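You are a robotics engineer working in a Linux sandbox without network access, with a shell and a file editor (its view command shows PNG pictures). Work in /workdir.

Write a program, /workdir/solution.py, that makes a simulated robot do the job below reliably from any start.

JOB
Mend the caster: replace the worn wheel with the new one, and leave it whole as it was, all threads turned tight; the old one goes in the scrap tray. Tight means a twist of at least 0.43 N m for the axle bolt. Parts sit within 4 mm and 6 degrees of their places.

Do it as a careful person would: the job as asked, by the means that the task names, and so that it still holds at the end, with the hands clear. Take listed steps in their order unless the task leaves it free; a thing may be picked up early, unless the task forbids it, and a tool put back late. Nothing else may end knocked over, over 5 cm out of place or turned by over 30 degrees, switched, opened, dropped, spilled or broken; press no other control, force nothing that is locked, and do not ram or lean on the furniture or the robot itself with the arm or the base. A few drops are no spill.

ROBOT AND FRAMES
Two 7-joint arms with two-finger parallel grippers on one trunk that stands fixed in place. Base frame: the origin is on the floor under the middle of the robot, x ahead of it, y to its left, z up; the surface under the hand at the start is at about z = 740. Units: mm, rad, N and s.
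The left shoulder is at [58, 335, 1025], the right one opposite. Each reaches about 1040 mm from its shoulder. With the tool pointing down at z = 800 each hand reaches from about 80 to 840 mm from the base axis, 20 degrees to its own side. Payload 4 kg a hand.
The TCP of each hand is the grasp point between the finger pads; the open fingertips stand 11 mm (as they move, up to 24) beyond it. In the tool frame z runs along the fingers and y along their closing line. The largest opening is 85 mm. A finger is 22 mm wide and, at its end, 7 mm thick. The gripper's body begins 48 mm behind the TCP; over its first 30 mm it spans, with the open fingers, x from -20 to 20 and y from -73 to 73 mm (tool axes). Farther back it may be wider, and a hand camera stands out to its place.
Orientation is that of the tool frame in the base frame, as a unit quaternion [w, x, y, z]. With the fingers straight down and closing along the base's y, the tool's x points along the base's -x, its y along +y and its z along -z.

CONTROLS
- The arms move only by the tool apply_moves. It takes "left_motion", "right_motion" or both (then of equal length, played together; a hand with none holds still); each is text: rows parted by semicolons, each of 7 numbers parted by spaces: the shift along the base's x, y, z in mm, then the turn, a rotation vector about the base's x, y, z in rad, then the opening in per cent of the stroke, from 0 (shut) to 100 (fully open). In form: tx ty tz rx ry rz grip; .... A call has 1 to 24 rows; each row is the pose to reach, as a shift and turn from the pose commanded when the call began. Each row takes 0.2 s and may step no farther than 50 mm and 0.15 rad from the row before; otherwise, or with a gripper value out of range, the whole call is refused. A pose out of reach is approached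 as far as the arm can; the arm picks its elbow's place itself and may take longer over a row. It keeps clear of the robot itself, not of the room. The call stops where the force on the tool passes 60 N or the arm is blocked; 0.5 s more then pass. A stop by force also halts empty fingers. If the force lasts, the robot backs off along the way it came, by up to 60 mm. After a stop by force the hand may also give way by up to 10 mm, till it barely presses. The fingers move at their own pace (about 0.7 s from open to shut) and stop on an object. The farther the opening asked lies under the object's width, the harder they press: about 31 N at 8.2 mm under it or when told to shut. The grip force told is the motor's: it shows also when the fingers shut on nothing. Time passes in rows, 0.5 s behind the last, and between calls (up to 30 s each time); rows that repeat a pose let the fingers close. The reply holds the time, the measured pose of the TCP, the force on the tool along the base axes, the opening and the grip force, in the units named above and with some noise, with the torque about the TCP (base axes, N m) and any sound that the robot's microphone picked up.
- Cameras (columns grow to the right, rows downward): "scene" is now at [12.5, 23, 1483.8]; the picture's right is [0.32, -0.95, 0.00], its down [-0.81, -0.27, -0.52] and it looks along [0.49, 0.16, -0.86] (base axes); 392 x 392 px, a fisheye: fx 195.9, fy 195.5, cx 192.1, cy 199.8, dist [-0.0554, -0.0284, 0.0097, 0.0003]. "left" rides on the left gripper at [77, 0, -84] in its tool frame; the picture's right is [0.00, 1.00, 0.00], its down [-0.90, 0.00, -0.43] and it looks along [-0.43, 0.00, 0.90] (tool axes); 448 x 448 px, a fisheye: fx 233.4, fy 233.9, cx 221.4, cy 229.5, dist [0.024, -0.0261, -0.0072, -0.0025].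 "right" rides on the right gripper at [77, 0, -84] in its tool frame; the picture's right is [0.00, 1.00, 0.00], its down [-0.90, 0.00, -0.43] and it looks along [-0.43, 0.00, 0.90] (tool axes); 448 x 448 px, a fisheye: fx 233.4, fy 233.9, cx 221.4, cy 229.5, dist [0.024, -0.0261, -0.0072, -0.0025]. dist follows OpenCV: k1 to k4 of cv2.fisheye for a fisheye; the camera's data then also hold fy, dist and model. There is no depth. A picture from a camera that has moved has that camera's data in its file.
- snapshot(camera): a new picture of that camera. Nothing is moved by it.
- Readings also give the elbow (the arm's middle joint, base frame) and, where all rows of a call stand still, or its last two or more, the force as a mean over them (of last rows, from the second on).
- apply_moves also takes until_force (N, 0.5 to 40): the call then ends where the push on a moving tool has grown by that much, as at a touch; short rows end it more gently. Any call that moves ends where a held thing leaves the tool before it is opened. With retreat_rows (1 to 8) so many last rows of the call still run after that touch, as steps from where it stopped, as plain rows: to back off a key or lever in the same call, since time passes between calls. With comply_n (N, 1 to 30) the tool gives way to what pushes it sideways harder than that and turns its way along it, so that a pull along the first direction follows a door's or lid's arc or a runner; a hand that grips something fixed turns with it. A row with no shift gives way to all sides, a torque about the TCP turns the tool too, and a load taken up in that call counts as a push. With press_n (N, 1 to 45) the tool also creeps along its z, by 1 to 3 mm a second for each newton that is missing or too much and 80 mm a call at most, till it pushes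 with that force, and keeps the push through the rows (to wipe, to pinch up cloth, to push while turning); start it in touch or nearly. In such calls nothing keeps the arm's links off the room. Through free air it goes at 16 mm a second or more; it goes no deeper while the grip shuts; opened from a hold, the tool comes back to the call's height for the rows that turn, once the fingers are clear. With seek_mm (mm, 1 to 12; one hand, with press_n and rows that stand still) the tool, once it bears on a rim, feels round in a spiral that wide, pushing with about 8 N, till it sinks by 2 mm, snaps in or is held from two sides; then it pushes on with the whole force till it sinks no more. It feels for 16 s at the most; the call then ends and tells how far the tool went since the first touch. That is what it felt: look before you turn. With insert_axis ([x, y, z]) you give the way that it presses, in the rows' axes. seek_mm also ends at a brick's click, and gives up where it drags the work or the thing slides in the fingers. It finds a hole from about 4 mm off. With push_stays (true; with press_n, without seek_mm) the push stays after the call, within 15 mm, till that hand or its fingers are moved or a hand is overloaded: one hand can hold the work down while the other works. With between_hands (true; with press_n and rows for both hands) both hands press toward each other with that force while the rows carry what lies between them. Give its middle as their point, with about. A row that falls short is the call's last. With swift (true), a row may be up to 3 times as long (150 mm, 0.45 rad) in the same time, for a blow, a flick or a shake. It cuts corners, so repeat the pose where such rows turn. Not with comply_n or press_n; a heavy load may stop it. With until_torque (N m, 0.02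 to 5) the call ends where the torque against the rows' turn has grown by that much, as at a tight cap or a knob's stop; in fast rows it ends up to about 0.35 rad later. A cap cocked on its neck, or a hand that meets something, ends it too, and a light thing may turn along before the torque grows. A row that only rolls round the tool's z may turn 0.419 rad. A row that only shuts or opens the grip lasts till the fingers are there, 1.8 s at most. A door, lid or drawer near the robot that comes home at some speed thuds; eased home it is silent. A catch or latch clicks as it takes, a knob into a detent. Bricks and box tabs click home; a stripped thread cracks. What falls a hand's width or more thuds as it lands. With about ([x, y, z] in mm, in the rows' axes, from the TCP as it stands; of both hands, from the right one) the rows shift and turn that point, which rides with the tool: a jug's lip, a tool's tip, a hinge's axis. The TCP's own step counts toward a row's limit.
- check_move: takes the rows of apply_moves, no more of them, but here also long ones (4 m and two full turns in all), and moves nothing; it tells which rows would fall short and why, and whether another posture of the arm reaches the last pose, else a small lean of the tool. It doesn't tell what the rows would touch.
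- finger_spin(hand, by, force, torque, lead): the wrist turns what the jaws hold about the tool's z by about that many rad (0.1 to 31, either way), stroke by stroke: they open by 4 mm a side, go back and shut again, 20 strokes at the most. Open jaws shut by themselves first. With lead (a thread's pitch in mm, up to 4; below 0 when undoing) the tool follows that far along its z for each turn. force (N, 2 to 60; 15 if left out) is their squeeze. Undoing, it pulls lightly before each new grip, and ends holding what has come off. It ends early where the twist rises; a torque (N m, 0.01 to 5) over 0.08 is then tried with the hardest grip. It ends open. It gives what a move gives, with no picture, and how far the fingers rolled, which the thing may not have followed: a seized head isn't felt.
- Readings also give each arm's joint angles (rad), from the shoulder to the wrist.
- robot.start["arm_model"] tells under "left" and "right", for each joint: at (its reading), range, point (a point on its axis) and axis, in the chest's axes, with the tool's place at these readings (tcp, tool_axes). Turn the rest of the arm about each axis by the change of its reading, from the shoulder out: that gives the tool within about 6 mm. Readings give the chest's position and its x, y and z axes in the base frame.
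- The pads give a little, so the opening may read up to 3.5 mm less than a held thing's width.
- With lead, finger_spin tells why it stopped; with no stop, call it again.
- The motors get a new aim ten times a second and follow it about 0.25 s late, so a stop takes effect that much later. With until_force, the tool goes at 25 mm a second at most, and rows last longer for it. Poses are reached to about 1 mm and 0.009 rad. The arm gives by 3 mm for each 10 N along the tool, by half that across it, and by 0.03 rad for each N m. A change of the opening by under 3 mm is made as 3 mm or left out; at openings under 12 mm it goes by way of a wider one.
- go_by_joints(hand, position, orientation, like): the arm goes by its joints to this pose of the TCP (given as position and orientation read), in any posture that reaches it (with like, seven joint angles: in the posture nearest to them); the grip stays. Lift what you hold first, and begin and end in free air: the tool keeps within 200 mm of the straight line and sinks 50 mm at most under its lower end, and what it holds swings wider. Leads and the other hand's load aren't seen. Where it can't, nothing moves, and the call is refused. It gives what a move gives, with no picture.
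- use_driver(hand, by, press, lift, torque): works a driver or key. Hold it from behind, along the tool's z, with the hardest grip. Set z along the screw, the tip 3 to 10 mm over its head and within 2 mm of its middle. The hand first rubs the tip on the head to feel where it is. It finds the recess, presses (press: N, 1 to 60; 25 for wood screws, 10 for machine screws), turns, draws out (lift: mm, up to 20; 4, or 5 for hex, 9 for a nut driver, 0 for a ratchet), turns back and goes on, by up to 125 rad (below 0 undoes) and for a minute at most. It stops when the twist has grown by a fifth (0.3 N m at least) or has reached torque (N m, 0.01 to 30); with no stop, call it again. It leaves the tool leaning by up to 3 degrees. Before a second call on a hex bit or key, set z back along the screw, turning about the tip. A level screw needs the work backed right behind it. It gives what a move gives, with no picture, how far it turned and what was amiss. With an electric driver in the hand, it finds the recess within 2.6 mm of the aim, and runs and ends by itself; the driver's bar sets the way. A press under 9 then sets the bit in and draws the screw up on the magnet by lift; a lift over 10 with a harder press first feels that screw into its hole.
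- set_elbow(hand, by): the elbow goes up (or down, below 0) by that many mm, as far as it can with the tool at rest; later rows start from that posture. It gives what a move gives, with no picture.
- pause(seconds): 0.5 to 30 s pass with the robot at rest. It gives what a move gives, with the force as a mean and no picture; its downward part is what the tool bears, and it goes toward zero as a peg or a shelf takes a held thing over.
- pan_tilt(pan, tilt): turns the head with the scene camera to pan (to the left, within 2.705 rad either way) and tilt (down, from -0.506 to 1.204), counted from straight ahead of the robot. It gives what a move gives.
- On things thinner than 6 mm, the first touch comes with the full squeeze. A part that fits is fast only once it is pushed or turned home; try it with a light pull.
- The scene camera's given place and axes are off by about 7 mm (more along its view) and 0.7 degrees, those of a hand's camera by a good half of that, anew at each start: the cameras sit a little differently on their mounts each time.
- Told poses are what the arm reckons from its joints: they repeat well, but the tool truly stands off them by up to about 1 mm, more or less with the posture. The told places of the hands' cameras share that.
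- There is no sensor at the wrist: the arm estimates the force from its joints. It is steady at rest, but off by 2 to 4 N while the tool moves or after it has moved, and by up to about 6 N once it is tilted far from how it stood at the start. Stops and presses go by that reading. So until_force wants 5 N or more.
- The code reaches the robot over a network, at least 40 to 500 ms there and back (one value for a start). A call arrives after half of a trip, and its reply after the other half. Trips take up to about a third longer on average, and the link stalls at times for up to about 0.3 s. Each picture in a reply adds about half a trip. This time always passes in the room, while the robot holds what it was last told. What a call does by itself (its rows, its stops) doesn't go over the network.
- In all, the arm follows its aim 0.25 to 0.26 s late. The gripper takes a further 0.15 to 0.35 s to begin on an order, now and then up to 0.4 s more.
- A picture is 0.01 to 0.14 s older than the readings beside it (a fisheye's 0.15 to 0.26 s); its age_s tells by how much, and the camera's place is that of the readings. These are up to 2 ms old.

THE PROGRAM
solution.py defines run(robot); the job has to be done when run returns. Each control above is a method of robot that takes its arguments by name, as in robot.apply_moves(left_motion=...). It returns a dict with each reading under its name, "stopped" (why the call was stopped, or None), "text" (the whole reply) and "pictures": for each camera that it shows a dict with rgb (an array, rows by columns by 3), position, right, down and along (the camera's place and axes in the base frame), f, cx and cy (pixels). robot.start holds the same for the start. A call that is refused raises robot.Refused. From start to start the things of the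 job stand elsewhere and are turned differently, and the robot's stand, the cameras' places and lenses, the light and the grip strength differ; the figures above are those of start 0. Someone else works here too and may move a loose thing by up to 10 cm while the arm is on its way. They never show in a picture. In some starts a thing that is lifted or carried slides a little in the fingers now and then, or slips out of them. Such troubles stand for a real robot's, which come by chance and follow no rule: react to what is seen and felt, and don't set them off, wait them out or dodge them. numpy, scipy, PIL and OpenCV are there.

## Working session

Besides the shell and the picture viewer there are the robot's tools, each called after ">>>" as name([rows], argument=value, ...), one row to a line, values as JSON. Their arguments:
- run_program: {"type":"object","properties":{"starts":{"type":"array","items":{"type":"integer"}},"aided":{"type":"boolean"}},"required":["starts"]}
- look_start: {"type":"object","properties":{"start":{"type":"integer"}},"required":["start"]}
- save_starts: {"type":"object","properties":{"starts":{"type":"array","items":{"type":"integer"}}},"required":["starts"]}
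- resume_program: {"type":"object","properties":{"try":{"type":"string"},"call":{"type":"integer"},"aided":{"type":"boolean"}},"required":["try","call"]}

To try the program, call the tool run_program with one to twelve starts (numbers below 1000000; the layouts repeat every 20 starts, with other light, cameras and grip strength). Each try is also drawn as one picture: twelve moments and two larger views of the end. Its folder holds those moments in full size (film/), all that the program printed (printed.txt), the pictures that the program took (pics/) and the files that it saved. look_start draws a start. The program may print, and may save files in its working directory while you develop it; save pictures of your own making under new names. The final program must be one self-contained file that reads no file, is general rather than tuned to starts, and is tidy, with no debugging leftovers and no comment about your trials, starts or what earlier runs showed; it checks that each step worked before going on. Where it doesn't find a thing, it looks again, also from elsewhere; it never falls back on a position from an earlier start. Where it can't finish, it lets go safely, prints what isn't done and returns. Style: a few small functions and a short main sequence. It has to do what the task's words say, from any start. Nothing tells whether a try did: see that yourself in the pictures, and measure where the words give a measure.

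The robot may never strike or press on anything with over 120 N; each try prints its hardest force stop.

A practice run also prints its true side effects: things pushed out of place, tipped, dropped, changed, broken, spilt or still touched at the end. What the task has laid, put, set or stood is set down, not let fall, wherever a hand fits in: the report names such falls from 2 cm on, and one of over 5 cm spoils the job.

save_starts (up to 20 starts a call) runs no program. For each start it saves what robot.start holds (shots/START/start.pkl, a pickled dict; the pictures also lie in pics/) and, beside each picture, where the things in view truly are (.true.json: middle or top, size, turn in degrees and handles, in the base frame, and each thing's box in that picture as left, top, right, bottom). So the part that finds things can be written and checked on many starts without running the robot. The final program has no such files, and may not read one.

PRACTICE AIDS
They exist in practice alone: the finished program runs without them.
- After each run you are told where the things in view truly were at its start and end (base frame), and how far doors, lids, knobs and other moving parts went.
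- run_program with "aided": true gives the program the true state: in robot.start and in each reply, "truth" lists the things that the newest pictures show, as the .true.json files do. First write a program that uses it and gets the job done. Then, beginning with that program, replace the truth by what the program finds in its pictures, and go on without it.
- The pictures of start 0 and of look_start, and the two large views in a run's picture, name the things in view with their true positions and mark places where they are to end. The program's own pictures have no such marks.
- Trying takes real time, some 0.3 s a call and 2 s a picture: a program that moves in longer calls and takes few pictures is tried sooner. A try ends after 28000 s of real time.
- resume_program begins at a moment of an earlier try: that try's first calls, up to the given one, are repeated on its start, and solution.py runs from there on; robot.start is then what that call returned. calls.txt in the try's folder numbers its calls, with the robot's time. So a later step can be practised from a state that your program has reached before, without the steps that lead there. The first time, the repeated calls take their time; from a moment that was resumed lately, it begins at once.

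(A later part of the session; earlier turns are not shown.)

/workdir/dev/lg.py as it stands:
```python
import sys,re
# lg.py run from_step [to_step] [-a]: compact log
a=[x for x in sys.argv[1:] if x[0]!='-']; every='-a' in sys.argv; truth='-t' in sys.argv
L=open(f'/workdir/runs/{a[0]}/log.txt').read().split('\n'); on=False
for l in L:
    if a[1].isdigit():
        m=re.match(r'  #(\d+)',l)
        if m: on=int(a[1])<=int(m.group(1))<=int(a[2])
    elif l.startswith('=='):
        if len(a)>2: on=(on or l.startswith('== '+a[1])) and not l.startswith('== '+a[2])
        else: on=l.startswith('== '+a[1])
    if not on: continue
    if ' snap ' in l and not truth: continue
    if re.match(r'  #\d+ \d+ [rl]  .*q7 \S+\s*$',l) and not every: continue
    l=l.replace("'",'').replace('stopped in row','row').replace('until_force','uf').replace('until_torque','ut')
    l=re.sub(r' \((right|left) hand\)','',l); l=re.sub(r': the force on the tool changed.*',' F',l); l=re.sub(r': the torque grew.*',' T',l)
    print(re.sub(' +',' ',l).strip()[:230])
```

>>> run_program(starts=[18,4,8], aided=true)

```text
start 18: the program ran to its end; ended at 524 s after 259 calls; force stops 0; side effects: none; picture: runs/048_start18/film.png
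truly, at the start (base frame, mm): caster holder middle [657.0, -58.0, 799.0], turned -75.0 degrees; new wheel middle [712.0, -235.0, 809.0], turned -104.0 degrees; thread guard middle [604.0, -73.0, 834.0], turned -75.0 degrees; bolt cover middle [604.0, -73.0, 863.0], turned -75.0 degrees; worn wheel middle [604.0, -73.0, 826.0], turned -75.0 degrees; scrap tray top [610.0, 180.0, 744.0], turned -90.0 degrees; hex key middle [716.0, -411.0, 804.0], turned -92.0 degrees; scrap tray middle [610.0, 180.0, 760.0], turned -90.0 degrees; wheel stand middle [712.0, -235.0, 770.0], turned -104.0 degrees
truly, at the end (base frame, mm): caster holder middle [656.0, -59.0, 799.0], turned -74.0 degrees; new wheel middle [604.0, -75.0, 826.0], turned -75.0 degrees; thread guard middle [604.0, -75.0, 834.0], turned -35.0 degrees; axle bolt middle [736.0, -376.0, 794.0], turned -95.0 degrees; bolt cover middle [596.0, -248.0, 749.0], turned -91.0 degrees; worn wheel middle [584.0, 160.0, 758.0], turned -47.0 degrees; scrap tray top [604.0, 177.0, 744.0], turned -90.0 degrees; hex key middle [714.0, -411.0, 804.0], turned -66.0 degrees; tool block middle [736.0, -403.0, 765.0], turned -92.0 degrees; wheel stand middle [712.0, -235.0, 770.0], turned -104.0 degrees
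t482 put_bolt_in: the fingers did not get hold of the bolt
t494 put_bolt_in: the fingers did not get hold of the bolt
t507 put_bolt_in: the fingers did not get hold of the bolt
t520 put_bolt_in: the fingers did not get hold of the bolt
t524 Not done: put bolt in, run bolt down, tighten bolt, return key, put cover on, press cover, clear away
t524 end

start 4: the program ran to its end; ended at 766 s after 358 calls; force stops 0; side effects: none; picture: runs/048_start4/film.png
truly, at the start (base frame, mm): caster holder middle [470.0, 69.0, 799.0], turned -64.0 degrees; new wheel middle [300.0, -121.0, 809.0], turned -105.0 degrees; thread guard middle [421.0, 45.0, 834.0], turned -64.0 degrees; bolt cover middle [421.0, 45.0, 863.0], turned -64.0 degrees; worn wheel middle [421.0, 45.0, 826.0], turned -64.0 degrees; scrap tray top [410.0, 280.0, 744.0], turned -90.0 degrees; wheel stand middle [300.0, -121.0, 770.0], turned -105.0 degrees; hex key middle [437.0, -368.0, 804.0], turned -110.0 degrees; scrap tray middle [410.0, 280.0, 760.0], turned -90.0 degrees; leaflet middle [730.0, 14.0, 873.0], turned -85.0 degrees; tool block middle [459.0, -366.0, 765.0], turned -110.0 degrees
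truly, at the end (base frame, mm): caster holder middle [470.0, 69.0, 799.0], turned -64.0 degrees; new wheel middle [421.0, 45.0, 826.0], turned -75.0 degrees; thread guard middle [421.0, 46.0, 834.0], turned -6.0 degrees; axle bolt middle [412.0, 35.0, 858.0], turned 144.0 degrees; bolt cover middle [428.0, -160.0, 749.0], turned -85.0 degrees; worn wheel middle [373.0, 269.0, 758.0], turned -31.0 degrees; scrap tray top [395.0, 277.0, 744.0], turned -90.0 degrees; wheel stand middle [300.0, -121.0, 770.0], turned -105.0 degrees; scrap tray middle [395.0, 277.0, 760.0], turned -90.0 degrees; leaflet middle [730.0, 14.0, 873.0], turned -85.0 degrees; hex key middle [439.0, -367.0, 804.0], turned -110.0 degrees
t306 park_bolt: it sticks in its seat
t548 fit_new_wheel: the arm finds no way to a pose
t708 run_bolt_down: the fingers did not get hold of the bolt
t726 run_bolt_down: the fingers did not get hold of the bolt
t744 run_bolt_down: the fingers did not get hold of the bolt
t762 run_bolt_down: the fingers did not get hold of the bolt
t765 Not done: run bolt down, tighten bolt, return key, put cover on, press cover, clear away
t765 end

start 8: the program ran to its end; ended at 561 s after 200 calls; force stops 0; side effects: none; picture: runs/048_start8/film.png
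truly, at the start (base frame, mm): caster holder middle [511.0, 5.0, 799.0], turned -87.0 degrees; new wheel middle [625.0, -202.0, 809.0], turned -97.0 degrees; thread guard middle [456.0, 1.0, 834.0], turned -87.0 degrees; bolt cover middle [456.0, 1.0, 863.0], turned -87.0 degrees; worn wheel middle [456.0, 1.0, 826.0], turned -87.0 degrees; scrap tray top [560.0, 280.0, 744.0], turned -90.0 degrees; wheel stand middle [625.0, -202.0, 770.0], turned -97.0 degrees; hex key middle [698.0, -347.0, 804.0], turned -101.0 degrees; scrap tray middle [560.0, 280.0, 760.0], turned -90.0 degrees
truly, at the end (base frame, mm): caster holder middle [509.0, 5.0, 799.0], turned -86.0 degrees; new wheel middle [625.0, -202.0, 809.0], turned -97.0 degrees; thread guard middle [455.0, 2.0, 834.0], turned -87.0 degrees; axle bolt middle [455.0, 1.0, 832.0], turned -123.0 degrees; bolt cover middle [508.0, -169.0, 749.0], turned -107.0 degrees; worn wheel middle [455.0, 2.0, 826.0], turned -87.0 degrees; scrap tray top [560.0, 280.0, 744.0], turned -90.0 degrees; wheel stand middle [625.0, -202.0, 770.0], turned -97.0 degrees; scrap tray middle [560.0, 280.0, 760.0], turned -90.0 degrees; leaflet middle [845.0, -40.0, 873.0], turned -85.0 degrees
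t294 park_bolt: it sticks in its seat
t348 park_bolt: it sticks in its seat
t457 park_bolt: it sticks in its seat
t558 park_bolt: it sticks in its seat
t561 Not done: park bolt, pull worn wheel, change over, fit new wheel, centre new wheel, put bolt in, run bolt down, tighten bolt, return key, put cover on, press cover, clear away
t561 end
```

```bash
cd /workdir && B='s/snap.*\(axle bolt[^;]*\).*/\1/; s/ q7 [-0-9.]*//; s/ tz[-0-9.]*//; s/{lead.*}//'; python dev/lg.py 048_start8 park_bolt -t | sed "$B" | cut -c1-130 | head -22; echo; python dev/lg.py 048_start18 park_bolt -a -t | sed "$B" | cut -c1-130 | tail -27;  echo; python dev/lg.py 048_start4 put_bolt_in -a -t | sed "$B" | cut -c1-130 | tail -24
```

```text
== park_bolt 139
#84 axle bolt [456 1 827] y98 t0
see caster [455.9 3.1 854.0] y183 g0.4 m0.94 s1.00
#87 148 r [456.5 3.3 886.5] F[-1 -1 2] gap0.0 {uf: 5} row 5 F
#91 154 r [456.0 2.8 878.6] F[1 1 3] gap30.8 {uf: 8}
#93 230 r finger_spin [456.0 1.6 882.8] F[1 1 2] gap20.9 {by: -31, lead: -1.25, force: 20}
#94 265 r finger_spin [456.0 1.1 889.4] F[-1 -0 -1] gap12.8 {by: -31, lead: -1.25, force: 20} it has come off its thread and is st
#98 278 r go_by_joints [456.1 1.1 989.7] F[1 0 0] gap28.8
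#101 axle bolt [456 1 832] y-73 t0
see caster [456.1 3.0 854.0] y183 g0.4 m0.92 s1.00
#105 287 r [456.2 3.6 879.6] F[-0 0 1] gap31.7 {uf: 8}
#107 290 r [456.9 3.2 879.6] F[2 0 2] gap12.8 {uf: 10} row 3 F
#108 291 r [456.5 3.2 880.0] F[2 0 1] gap12.8 {uf: 5}
!! park_bolt: it sticks in its seat
#114 axle bolt [455 1 832] y-60 t0
see caster [455.4 2.9 854.0] y183 g0.4 m0.90 s1.00
#117 303 r [455.1 3.1 891.0] F[1 0 1] gap0.0 {uf: 5} row 4 F
#122 310 r [455.6 3.4 879.5] F[-0 0 1] gap30.8 {uf: 8}
#124 321 r finger_spin [455.2 0.7 885.0] F[2 1 -1] gap12.8 {by: -31, lead: -1.25, force: 20} it has come off its thread and is sti
#128 334 r go_by_joints [456.0 0.3 985.7] F[0 1 1] gap28.4
#131 axle bolt [455 1 832] y134 t0
see caster [455.3 3.1 854.0] y183 g0.5 m0.93 s1.00

#97 231 r finger_spin [602.9 -74.3 882.5] F[-1 -0 -0] gap20.9 {by: -31, lead: -1.25, force: 20}
#98 266 r finger_spin [604.1 -74.4 888.8] F[-0 0 -1] gap13.2 {by: -31, lead: -1.25, force: 20} it has come off its thread and is s
#99 267 r [604.1 -74.4 888.8] F[-0 0 -0] gap28.8
#100 268 r [604.1 -74.2 929.1] F[0 0 -1] gap28.8
#101 269 r [603.4 -73.8 990.1] F[-0 0 -1] gap28.8
#102 278 r go_by_joints [603.2 -74.3 989.9] F[-0 2 -0] gap28.8
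#103 279 r [534.6 -107.2 940.5] F[-1 -1 -0] gap28.8
#105 axle bolt [603 -75 832] y-49 t0
see caster [603.9 -74.5 854.0] y196 g0.6 m0.91 s1.00
#106 282 r [534.8 -106.9 940.3] F[-1 -1 -0] gap31.9
#107 283 r [599.0 -76.7 914.6] F[-0 1 1] gap31.9
#108 285 r [603.6 -74.5 879.6] F[-1 -1 0] gap31.9 {uf: 8}
#109 286 r [604.0 -74.3 879.7] F[-0 1 -1] gap12.7
#110 288 r [604.3 -74.5 900.0] F[-1 1 0] gap12.7 {uf: 10}
#111 290 r [603.6 -74.6 964.8] F[-0 1 -2] gap12.7
#112 293 r [690.6 -372.4 966.1] F[0 -0 -0] gap12.7
#114 axle bolt [684 -371 919] y-78 t8
see hole for the bolt [766.5 -378.8 790.0] y86 g-0.9 m0.94 s1.00
#115 296 r [766.9 -379.7 891.1] F[-1 1 0] gap12.7
#116 297 r [766.0 -378.6 889.9] F[0 -0 -0] gap12.7
#117 298 r [766.0 -378.5 890.9] F[0 -1 -0] gap12.7
#118 302 r [766.4 -379.2 828.8] F[-1 0 1] gap12.7 {uf: 5}
#119 303 r [766.4 -379.2 829.1] F[-1 0 2] gap28.3
#120 304 r [760.1 -378.8 867.0] F[-0 -0 -1] gap28.3
#121 305 r [690.5 -373.0 936.1] F[-0 0 1] gap28.3
#123 axle bolt [736 -375 794] y-96 t89
see axle bolt [766.4 -378.6 818.0] y0 g-1.6 m0.73 s1.00

#285 663 r [421.0 46.2 934.1] F[-0 -1 0] gap12.8
#286 664 r [421.8 45.7 930.1] F[-1 -2 -0] gap12.8 {uf: 5} row 3 F
#287 665 r [419.0 44.9 934.5] F[0 -1 1] gap12.8
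#288 667 r [419.5 45.1 930.0] F[-1 -1 1] gap12.8 {uf: 5} row 3 F
#289 668 r [422.9 44.0 934.6] F[-0 0 -1] gap12.8
#290 669 r [422.9 44.7 930.0] F[-1 0 -0] gap12.8 {uf: 5} row 4 F
#291 670 r [419.6 47.0 934.2] F[-1 -1 -1] gap12.8
#292 672 r [420.2 47.0 929.8] F[-0 -0 -1] gap12.8 {uf: 5} row 4 F
#293 673 r [419.3 42.8 934.2] F[-1 -0 -1] gap12.8
#294 674 r [420.3 42.8 929.7] F[-0 1 0] gap12.8 {uf: 5} row 3 F
#295 676 r [422.2 45.8 933.3] F[-2 -0 0] gap12.8
#296 677 r [423.5 46.6 928.9] F[-1 0 0] gap12.8 {uf: 5} row 4 F
#297 678 r [417.9 45.2 933.7] F[1 -0 -2] gap12.8
#298 680 r [418.9 45.5 928.7] F[-0 -1 -1] gap12.8 {uf: 5} row 3 F
#299 681 r [421.7 43.0 932.9] F[-1 0 -0] gap12.8
#300 682 r [422.0 43.0 927.8] F[0 -1 0] gap12.8 {uf: 5} row 4 F
#301 683 r [420.9 47.7 932.3] F[-1 0 -0] gap12.8
#302 685 r [421.9 48.3 926.9] F[-1 -0 0] gap12.8 {uf: 5} row 4 F
#303 686 r [417.8 43.1 930.9] F[-2 0 -0] gap12.8
#304 688 r [419.0 44.0 919.1] F[0 -0 0] gap12.8 {uf: 5} row 6 F
#305 689 r [423.4 44.0 923.0] F[-1 -0 0] gap12.8
#306 690 r [423.7 45.0 916.8] F[-1 -1 -0] gap12.8 {uf: 5} row 4 F
#307 692 r [423.5 44.0 917.2] F[0 -1 0] gap29.2
#308 693 r [419.0 40.7 956.9] F[-0 0 1] gap29.2
```

```bash
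cd /workdir && B='s/snap.*\(axle bolt[^;]*\).*/\1/; s/ q7 [-0-9.]*//; s/ tz[-0-9.]*//; s/{lead.*}//'; python dev/lg.py 048_start4 put_bolt_in -a -t | sed "$B" | cut -c1-130 | head -24; python dev/lg.py 048_start4 park_bolt -t | sed "$B" | cut -c1-130 | tail -9; grep 'see ' runs/048_start4/log.txt | grep -i 'hole\|block'
```

```text
== put_bolt_in 628
#266 632 r [419.0 -346.9 934.0] F[-2 -1 -0] gap71.6
#268 axle bolt [495 -352 783] y98 t0
see axle bolt [495.5 -351.6 818.0] y-0 g0.5 m0.80 s1.00
#269 635 r [419.0 -347.0 933.9] F[-1 -1 -0] gap31.7
#270 637 r [489.5 -350.0 859.4] F[-1 0 0] gap31.7
#271 640 r [494.9 -352.1 824.8] F[0 0 -0] gap31.7 {uf: 8}
#272 641 r [496.1 -352.3 825.4] F[0 -1 -0] gap12.8
#273 644 r [495.4 -351.0 870.7] F[-2 1 -2] gap12.8 {uf: 10}
#274 646 r [494.7 -350.9 964.0] F[-1 -1 -0] gap12.8
#275 650 r [368.8 -11.4 969.4] F[-1 0 -1] gap12.8
#277 axle bolt [362 -16 928] y146 t10
see caster [421.0 45.1 854.0] y206 g0.6 m0.92 s1.00
#278 653 r [420.6 45.6 948.3] F[-1 -0 0] gap12.8
#279 654 r [420.7 44.8 949.6] F[-1 -0 1] gap12.8
#280 656 r [421.6 44.8 930.7] F[-1 -0 -0] gap12.8 {uf: 5} row 8 F
#281 657 r [419.7 45.2 934.4] F[-1 0 -1] gap12.8
#282 658 r [419.8 45.4 930.6] F[-1 -0 0] gap12.8 {uf: 5} row 3 F
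#283 660 r [420.8 45.3 934.5] F[-1 -0 -0] gap12.8
#284 662 r [420.9 45.2 930.3] F[-1 -0 1] gap12.8 {uf: 5} row 3 F
#285 663 r [421.0 46.2 934.1] F[-0 -1 0] gap12.8
#286 664 r [421.8 45.7 930.1] F[-1 -2 -0] gap12.8 {uf: 5} row 3 F
#287 665 r [419.0 44.9 934.5] F[0 -1 1] gap12.8
#288 667 r [419.5 45.1 930.0] F[-1 -1 1] gap12.8 {uf: 5} row 3 F
#127 axle bolt [420 45 832] y147 t0
see caster [421.0 45.0 854.0] y206 g0.4 m0.93 s1.00
#131 392 r [420.5 45.4 880.2] F[-1 0 0] gap31.7 {uf: 8}
#133 395 r [420.4 45.0 900.1] F[-0 0 -1] gap12.8 {uf: 10}
#137 axle bolt [411 -348 918] y98 t8
see hole for the bolt [496.0 -352.7 790.0] y71 g-0.9 m0.94 s1.00
#141 409 r [496.4 -353.3 831.0] F[-1 -1 0] gap12.8 {uf: 5} row 16 F
#146 axle bolt [495 -352 783] y98 t0
see axle bolt [495.6 -351.7 818.0] y0 g0.5 m0.78 s1.00
    see hole for the bolt [496.3 -352.3 790.0] y70 g-0.6 m0.94 s1.00
    see hole for the bolt [496.4 -352.7 790.0] y71 g-0.6 m0.98 s1.00
    see tool block [437.3 -368.8 790.0] y250 g-1.1 m0.81 s1.00
    see hole for the bolt [496.0 -352.7 790.0] y71 g-0.9 m0.94 s1.00
```

```bash
cd /workdir && wc -l src/*.py && cat src/a_base.py src/b_arm.py
```

```text
  119 src/a_base.py
  204 src/b_arm.py
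  147 src/c_see.py
   60 src/d_rim.py
  447 src/e_job.py
  977 total
"""Replaces the worn wheel of a caster.

The right hand does all work from above and all the looking. The wheels are too wide for
the jaws, so they are carried by the rim in a level grip, by whichever arm has room for it.
"""
from collections import namedtuple
from contextlib import suppress

import cv2
import numpy as np
from scipy.ndimage import gaussian_filter1d
from scipy.optimize import least_squares
from scipy.spatial.transform import Rotation

# Heights in the base frame and sizes of the parts, in mm.
TABLE = 740
TRAY_FLOOR, TRAY_RIM = TABLE + 4, TABLE + 40
BLOCK_TOP, KEY_TOP = TABLE + 50, TABLE + 120
STAND_WHEEL, FORK_WHEEL = TABLE + 69, TABLE + 86
FORK_TOP, COVER_TOP = TABLE + 114, TABLE + 132
HALF_WHEEL, DISC_RADIUS = 14, 38.4
KEY_LENGTH, BOLT_HEAD, PITCH = 112, 8, 1.25
FINGERTIP = 22.5
BENCH = np.array([500.0, -80.0, TABLE])
CAMERA = np.array([77.0, 0.0, -84.0])
UP = np.array([0.0, 0.0, 1.0])


class Miss(Exception):
    """A step did not have the effect that it should have."""


class GiveUp(Exception):
    """A step has missed too often."""


def expect(condition, message):
    if not condition:
        raise Miss(message)


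# ---------------------------------------------------------------- geometry

def unit(v):
    return v / np.linalg.norm(v)


def heading(azimuth):
    return np.array([np.cos(azimuth), np.sin(azimuth), 0.0])


def azimuth_of(v):
    return np.arctan2(v[1], v[0])


def wrap(angle):
    return (angle + np.pi) % (2 * np.pi) - np.pi


def at(point, z):
    return np.array([point[0], point[1], z], float)


def apart(a, b):
    return np.hypot(a[0] - b[0], a[1] - b[1])


def cross(a, b):
    return np.array([a[1] * b[2] - a[2] * b[1], a[2] * b[0] - a[0] * b[2], a[0] * b[1] - a[1] * b[0]])


def turned(rotation_vector):
    return Rotation.from_rotvec(rotation_vector).as_matrix()


def frame(z, x):
    z = unit(z)
    x = unit(x - z * (x @ z))
    return np.array([x, cross(z, x), z]).T


def down(azimuth):
    """Fingers straight down, the camera standing out toward the azimuth."""
    return frame(-UP, heading(azimuth))


def slanted(axes):
    """The fingers tilted toward the camera's side, which spares the arm its longest reach."""
    return axes @ turned([0, 0.15, 0])


def nearest_half_turn(azimuth, wish):
    return wish + wrap(2 * (azimuth - wish)) / 2


def shoulder(side):
    return np.array([60.0, 330.0 if side == 'left' else -330.0, 1025.0])


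def euler_zyz(m):
    return np.arctan2(m[1, 2], m[0, 2]), np.arccos(np.clip(m[2, 2], -1, 1)), np.arctan2(m[2, 1], -m[2, 0])


def posture(side, position, axes):
    """Joint angles, elbow and wrist for a tool pose, with the elbow at its highest."""
    upper, fore, hand = 420.8, 314.4, 309.5
    wrist = position - hand * axes[:, 2]
    line = unit(wrist - shoulder(side))
    span = np.clip(np.linalg.norm(wrist - shoulder(side)), 120, upper + fore - 0.1)
    along = (upper ** 2 - fore ** 2 + span ** 2) / (2 * span)
    arm = along * line + np.sqrt(upper ** 2 - along ** 2) * unit(UP - line * line[2])
    forearm = span * line - arm
    a1, a2, a3 = euler_zyz(frame(arm, forearm))
    a5, a6, a7 = euler_zyz(frame(forearm, -arm).T @ axes * [-1, -1, 1])
    s = 1 if side == 'left' else -1
    joints = np.array([-s * a1, a2, s * a3, np.arccos(unit(arm) @ unit(forearm)), s * a5, a6, s * a7])
    return joints, shoulder(side) + arm, wrist


# ---------------------------------------------------------------- moving

class Arm:
    """One arm, with its newest readings."""

    def __init__(self, robot, side):
        self.robot, self.side, self.reply = robot, side, robot.start
        self.opening = self.read('finger_gap')
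        self.holding = False
        self.camera_error, self.camera_gain = np.zeros(6), np.ones(3)

    def read(self, name):
        return self.reply[f'{self.side}_{name}']

    @property
    def position(self):
        return np.array(self.read('position'), float)

    @property
    def axes(self):
        return Rotation.from_quat(np.roll(self.read('orientation'), -1)).as_matrix()

    def rows(self, steps, **options):
        """Plays rows of shift and turn; tells whether the call was stopped."""
        grip = min(100.0, self.opening / 0.85)
        text = '; '.join(' '.join(f'{v:.4f}' for v in (*step, grip)) for step in steps)
        self.reply = self.robot.apply_moves(**{f'{self.side}_motion': text}, **options)
        if self.holding and (self.read('finger_gap') < 4 or 'left the tool' in (self.reply['stopped'] or '')):
            self.holding = False
            raise Miss('it slipped out of the fingers')
        return bool(self.reply['stopped'])

    def follow(self, poses, step=45, **options):
        """Goes through the poses in straight lines; tells whether it was stopped on the way."""
        path = [(self.position, self.axes)]
        for position, axes in poses:
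            start, start_axes = path[-1]
            turn = Rotation.from_matrix(axes @ start_axes.T).as_rotvec()
            count = int(max(np.linalg.norm(position - start) / step, np.linalg.norm(turn) / 0.14)) + 1
            path += [(start + (position - start) * t, turned(turn * t) @ start_axes)
                     for t in np.arange(1, count + 1) / count]
        for first in range(0, len(path) - 1, 24):
            (start, start_axes), *part = path[first:first + 25]
            steps = [(*(p - start), *Rotation.from_matrix(a @ start_axes.T).as_rotvec()) for p, a in part]
            if self.rows(steps, **options):
                return True
        return False

    def move(self, *poses, step=45, **options):
        stopped = self.follow(poses, step, **options)
        expect(not stopped, 'the hand met something on its way')
        expect(np.linalg.norm(self.position - poses[-1][0]) < 12, 'a pose is out of reach')

    def settle(self, position, axes):
        """Takes out what is left of the error in the pose."""
        for _ in range(2):
            if np.linalg.norm(self.position - position) > 0.8:
                self.move((position, axes))

    def shift(self, offset, **options):
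        self.move((self.position + offset, self.axes), **options)

    def touch(self, position, axes, force=5):
        """Goes slowly toward the position; tells whether it met something."""
        return self.follow([(position, axes)], step=4, until_force=force)

    def roll(self, angle, step=0.4, **options):
        """Turns about the vertical, the fingers pointing down."""
        turns = np.linspace(0, angle, int(abs(angle) / step) + 2)[1:]
        return self.rows([(0, 0, 0, 0, 0, turn) for turn in turns], **options)

    def open(self, gap):
        self.holding, self.opening = False, gap
        self.rows([np.zeros(6)])

    def grasp(self, width, name):
        self.open(0)
        self.holding = abs(self.read('finger_gap') - width) < 4
        expect(self.holding, f'the fingers did not get hold of the {name}')

    def within_reach(self, position):
        """The position, drawn in toward the shoulder till the hand can point down there."""
        while np.linalg.norm(position + UP * 310 - shoulder(self.side)) > 722:
            position = position - heading(self.outward(position)) * 2
        return position

    def travel(self, position, axes):
        """Goes up to a clear height, across and down, turning the way that the wrist allows."""
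        height = max(TABLE + 185, position[2])
        start = self.within_reach(at(self.position, max(self.position[2], height)))
        end = self.within_reach(at(position, height))
        middle = (start + end) / 2
        twists = [wrap(azimuth_of(a[:, 0]) - self.outward(p)) for p, a in ((start, self.axes), (end, axes))]
        halfway = [(middle, down(self.outward(middle) + np.mean(twists)))] if max(np.abs(twists)) > 1 else []
        self.move((start, self.axes), *halfway, (end, axes), (position, axes))

    def swing(self, position, axes):
        """Goes to a pose in free air by the joints, ending with the elbow up."""
        try:
            self.reply = self.robot.go_by_joints(
                hand=self.side, position=position.tolist(),
                orientation=np.roll(Rotation.from_matrix(axes).as_quat(), 1).tolist(),
                like=posture(self.side, position, axes)[0].tolist())
        except self.robot.Refused:
            raise Miss('the arm finds no way to a pose') from None
        expect(np.linalg.norm(self.position - position) < 12, 'a pose is out of reach')

    def outward(self, point):
        return azimuth_of(point - shoulder(self.side))

    def over(self, point):
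        return down(self.outward(point))

    def park(self):
        position = shoulder(self.side) * [1, 1.42, 1] + [320, 0, 150]
        try:
            self.swing(position, self.over(position))
        except Miss:
            self.travel(position, self.over(position))
            self.reply = self.robot.set_elbow(hand=self.side, by=300)

    def look(self, point, distance, azimuth=None):
        """Takes a picture from straight above the point, or from as near to that as the arm reaches."""
        axes = self.over(point) if azimuth is None else down(azimuth)
        self.travel(self.within_reach(point + UP * distance - axes @ CAMERA), axes)
        self.reply = self.robot.pause(seconds=0.5)
        picture = self.robot.snapshot(camera=self.side)['pictures'][self.side]
        return View(picture, self.camera_error, self.camera_gain)

    def feel(self, point):
        """Tells how far above the point the shut fingers meet something, and stays there."""
        self.open(0)
        self.travel(point + UP * (FINGERTIP + 20), self.over(point))
        self.touch(point + UP * (FINGERTIP - 6), self.axes)
        return self.position[2] - FINGERTIP - point[2]

    def pick(self, position, axes, width, name):
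        """Grips a thing from above."""
        self.open(width + 18)
        self.travel(position - 35 * axes[:, 2], axes)
        self.settle(position - 35 * axes[:, 2], axes)
        self.touch(position, axes, 8)
        expect(np.linalg.norm(self.position - position) < 4, f'the fingers do not get down to the {name}')
        self.grasp(width, name)

    def draw_out(self, offset, height):
        """Draws the held thing gently out of its seat and lifts the hand to the height."""
        start, axes = self.position, self.axes
        if self.touch(start + offset, axes, 10):
            self.touch(start, axes)
            self.release()
            raise Miss('it sticks in its seat')
        self.move((at(self.position, height), axes), step=20)

    def peck(self, place, axes, rim, seat):
        """Lowers the held shaft into a hole, trying spots around the place; rim and seat are heights of the tool."""
        self.settle(at(place, rim + 18), axes)
        for i in range(25):
            self.touch(at(place + 0.75 * np.sqrt(i) * heading(2.4 * i), seat - 2), axes)
            if self.position[2] < (seat + 3 * rim) / 4:
                return self.release()
            clear = self.position + UP * 4
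            self.move((clear, axes), (at(place + 0.75 * np.sqrt(i + 1) * heading(2.4 * (i + 1)), clear[2]), axes))
        raise Miss('it does not go into its hole')

    def insert(self, place, axes, rim, seat):
        self.travel(at(place, rim + 18), axes)
        self.peck(place, axes, rim, seat)

    def spin(self, way):
        """Runs a bolt with the fingers till it is off its thread (way 1) or snug (way -1)."""
        for _ in range(4):
            self.reply = self.robot.finger_spin(hand=self.side, by=-31 * way, lead=-PITCH * way, force=20)
            if self.reply['stopped']:
                break
        self.release()
        self.shift(UP * 60)
        self.swing(self.position, self.over(self.position))

    def release(self):
        self.open(self.read('finger_gap') + 16)
        self.shift(-40 * self.axes[:, 2])

    def back_off(self):
        """Gets clear of the work after a miss. Only what is rightly held stays in the fingers."""
        upright = self.axes[2, 2] < -0.9
        if not self.holding and self.opening == 0:
            self.open(self.read('finger_gap') + 16)
        if self.position[2] < TABLE + 240 and (upright or not self.holding):
            self.follow([(self.position - 40 * self.axes[:, 2], self.axes)], step=20)
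        if not upright and not self.holding:
            self.follow([(at(self.position, TABLE + 240), self.axes)])
            self.park()

    def let_go(self):
        """Sets down what it holds and gets clear."""
        with suppress(Miss, self.robot.Refused):
            if self.holding:
                self.touch(at(self.position, TABLE), self.axes)
                self.release()
        with suppress(Miss, self.robot.Refused):
            self.back_off()
```

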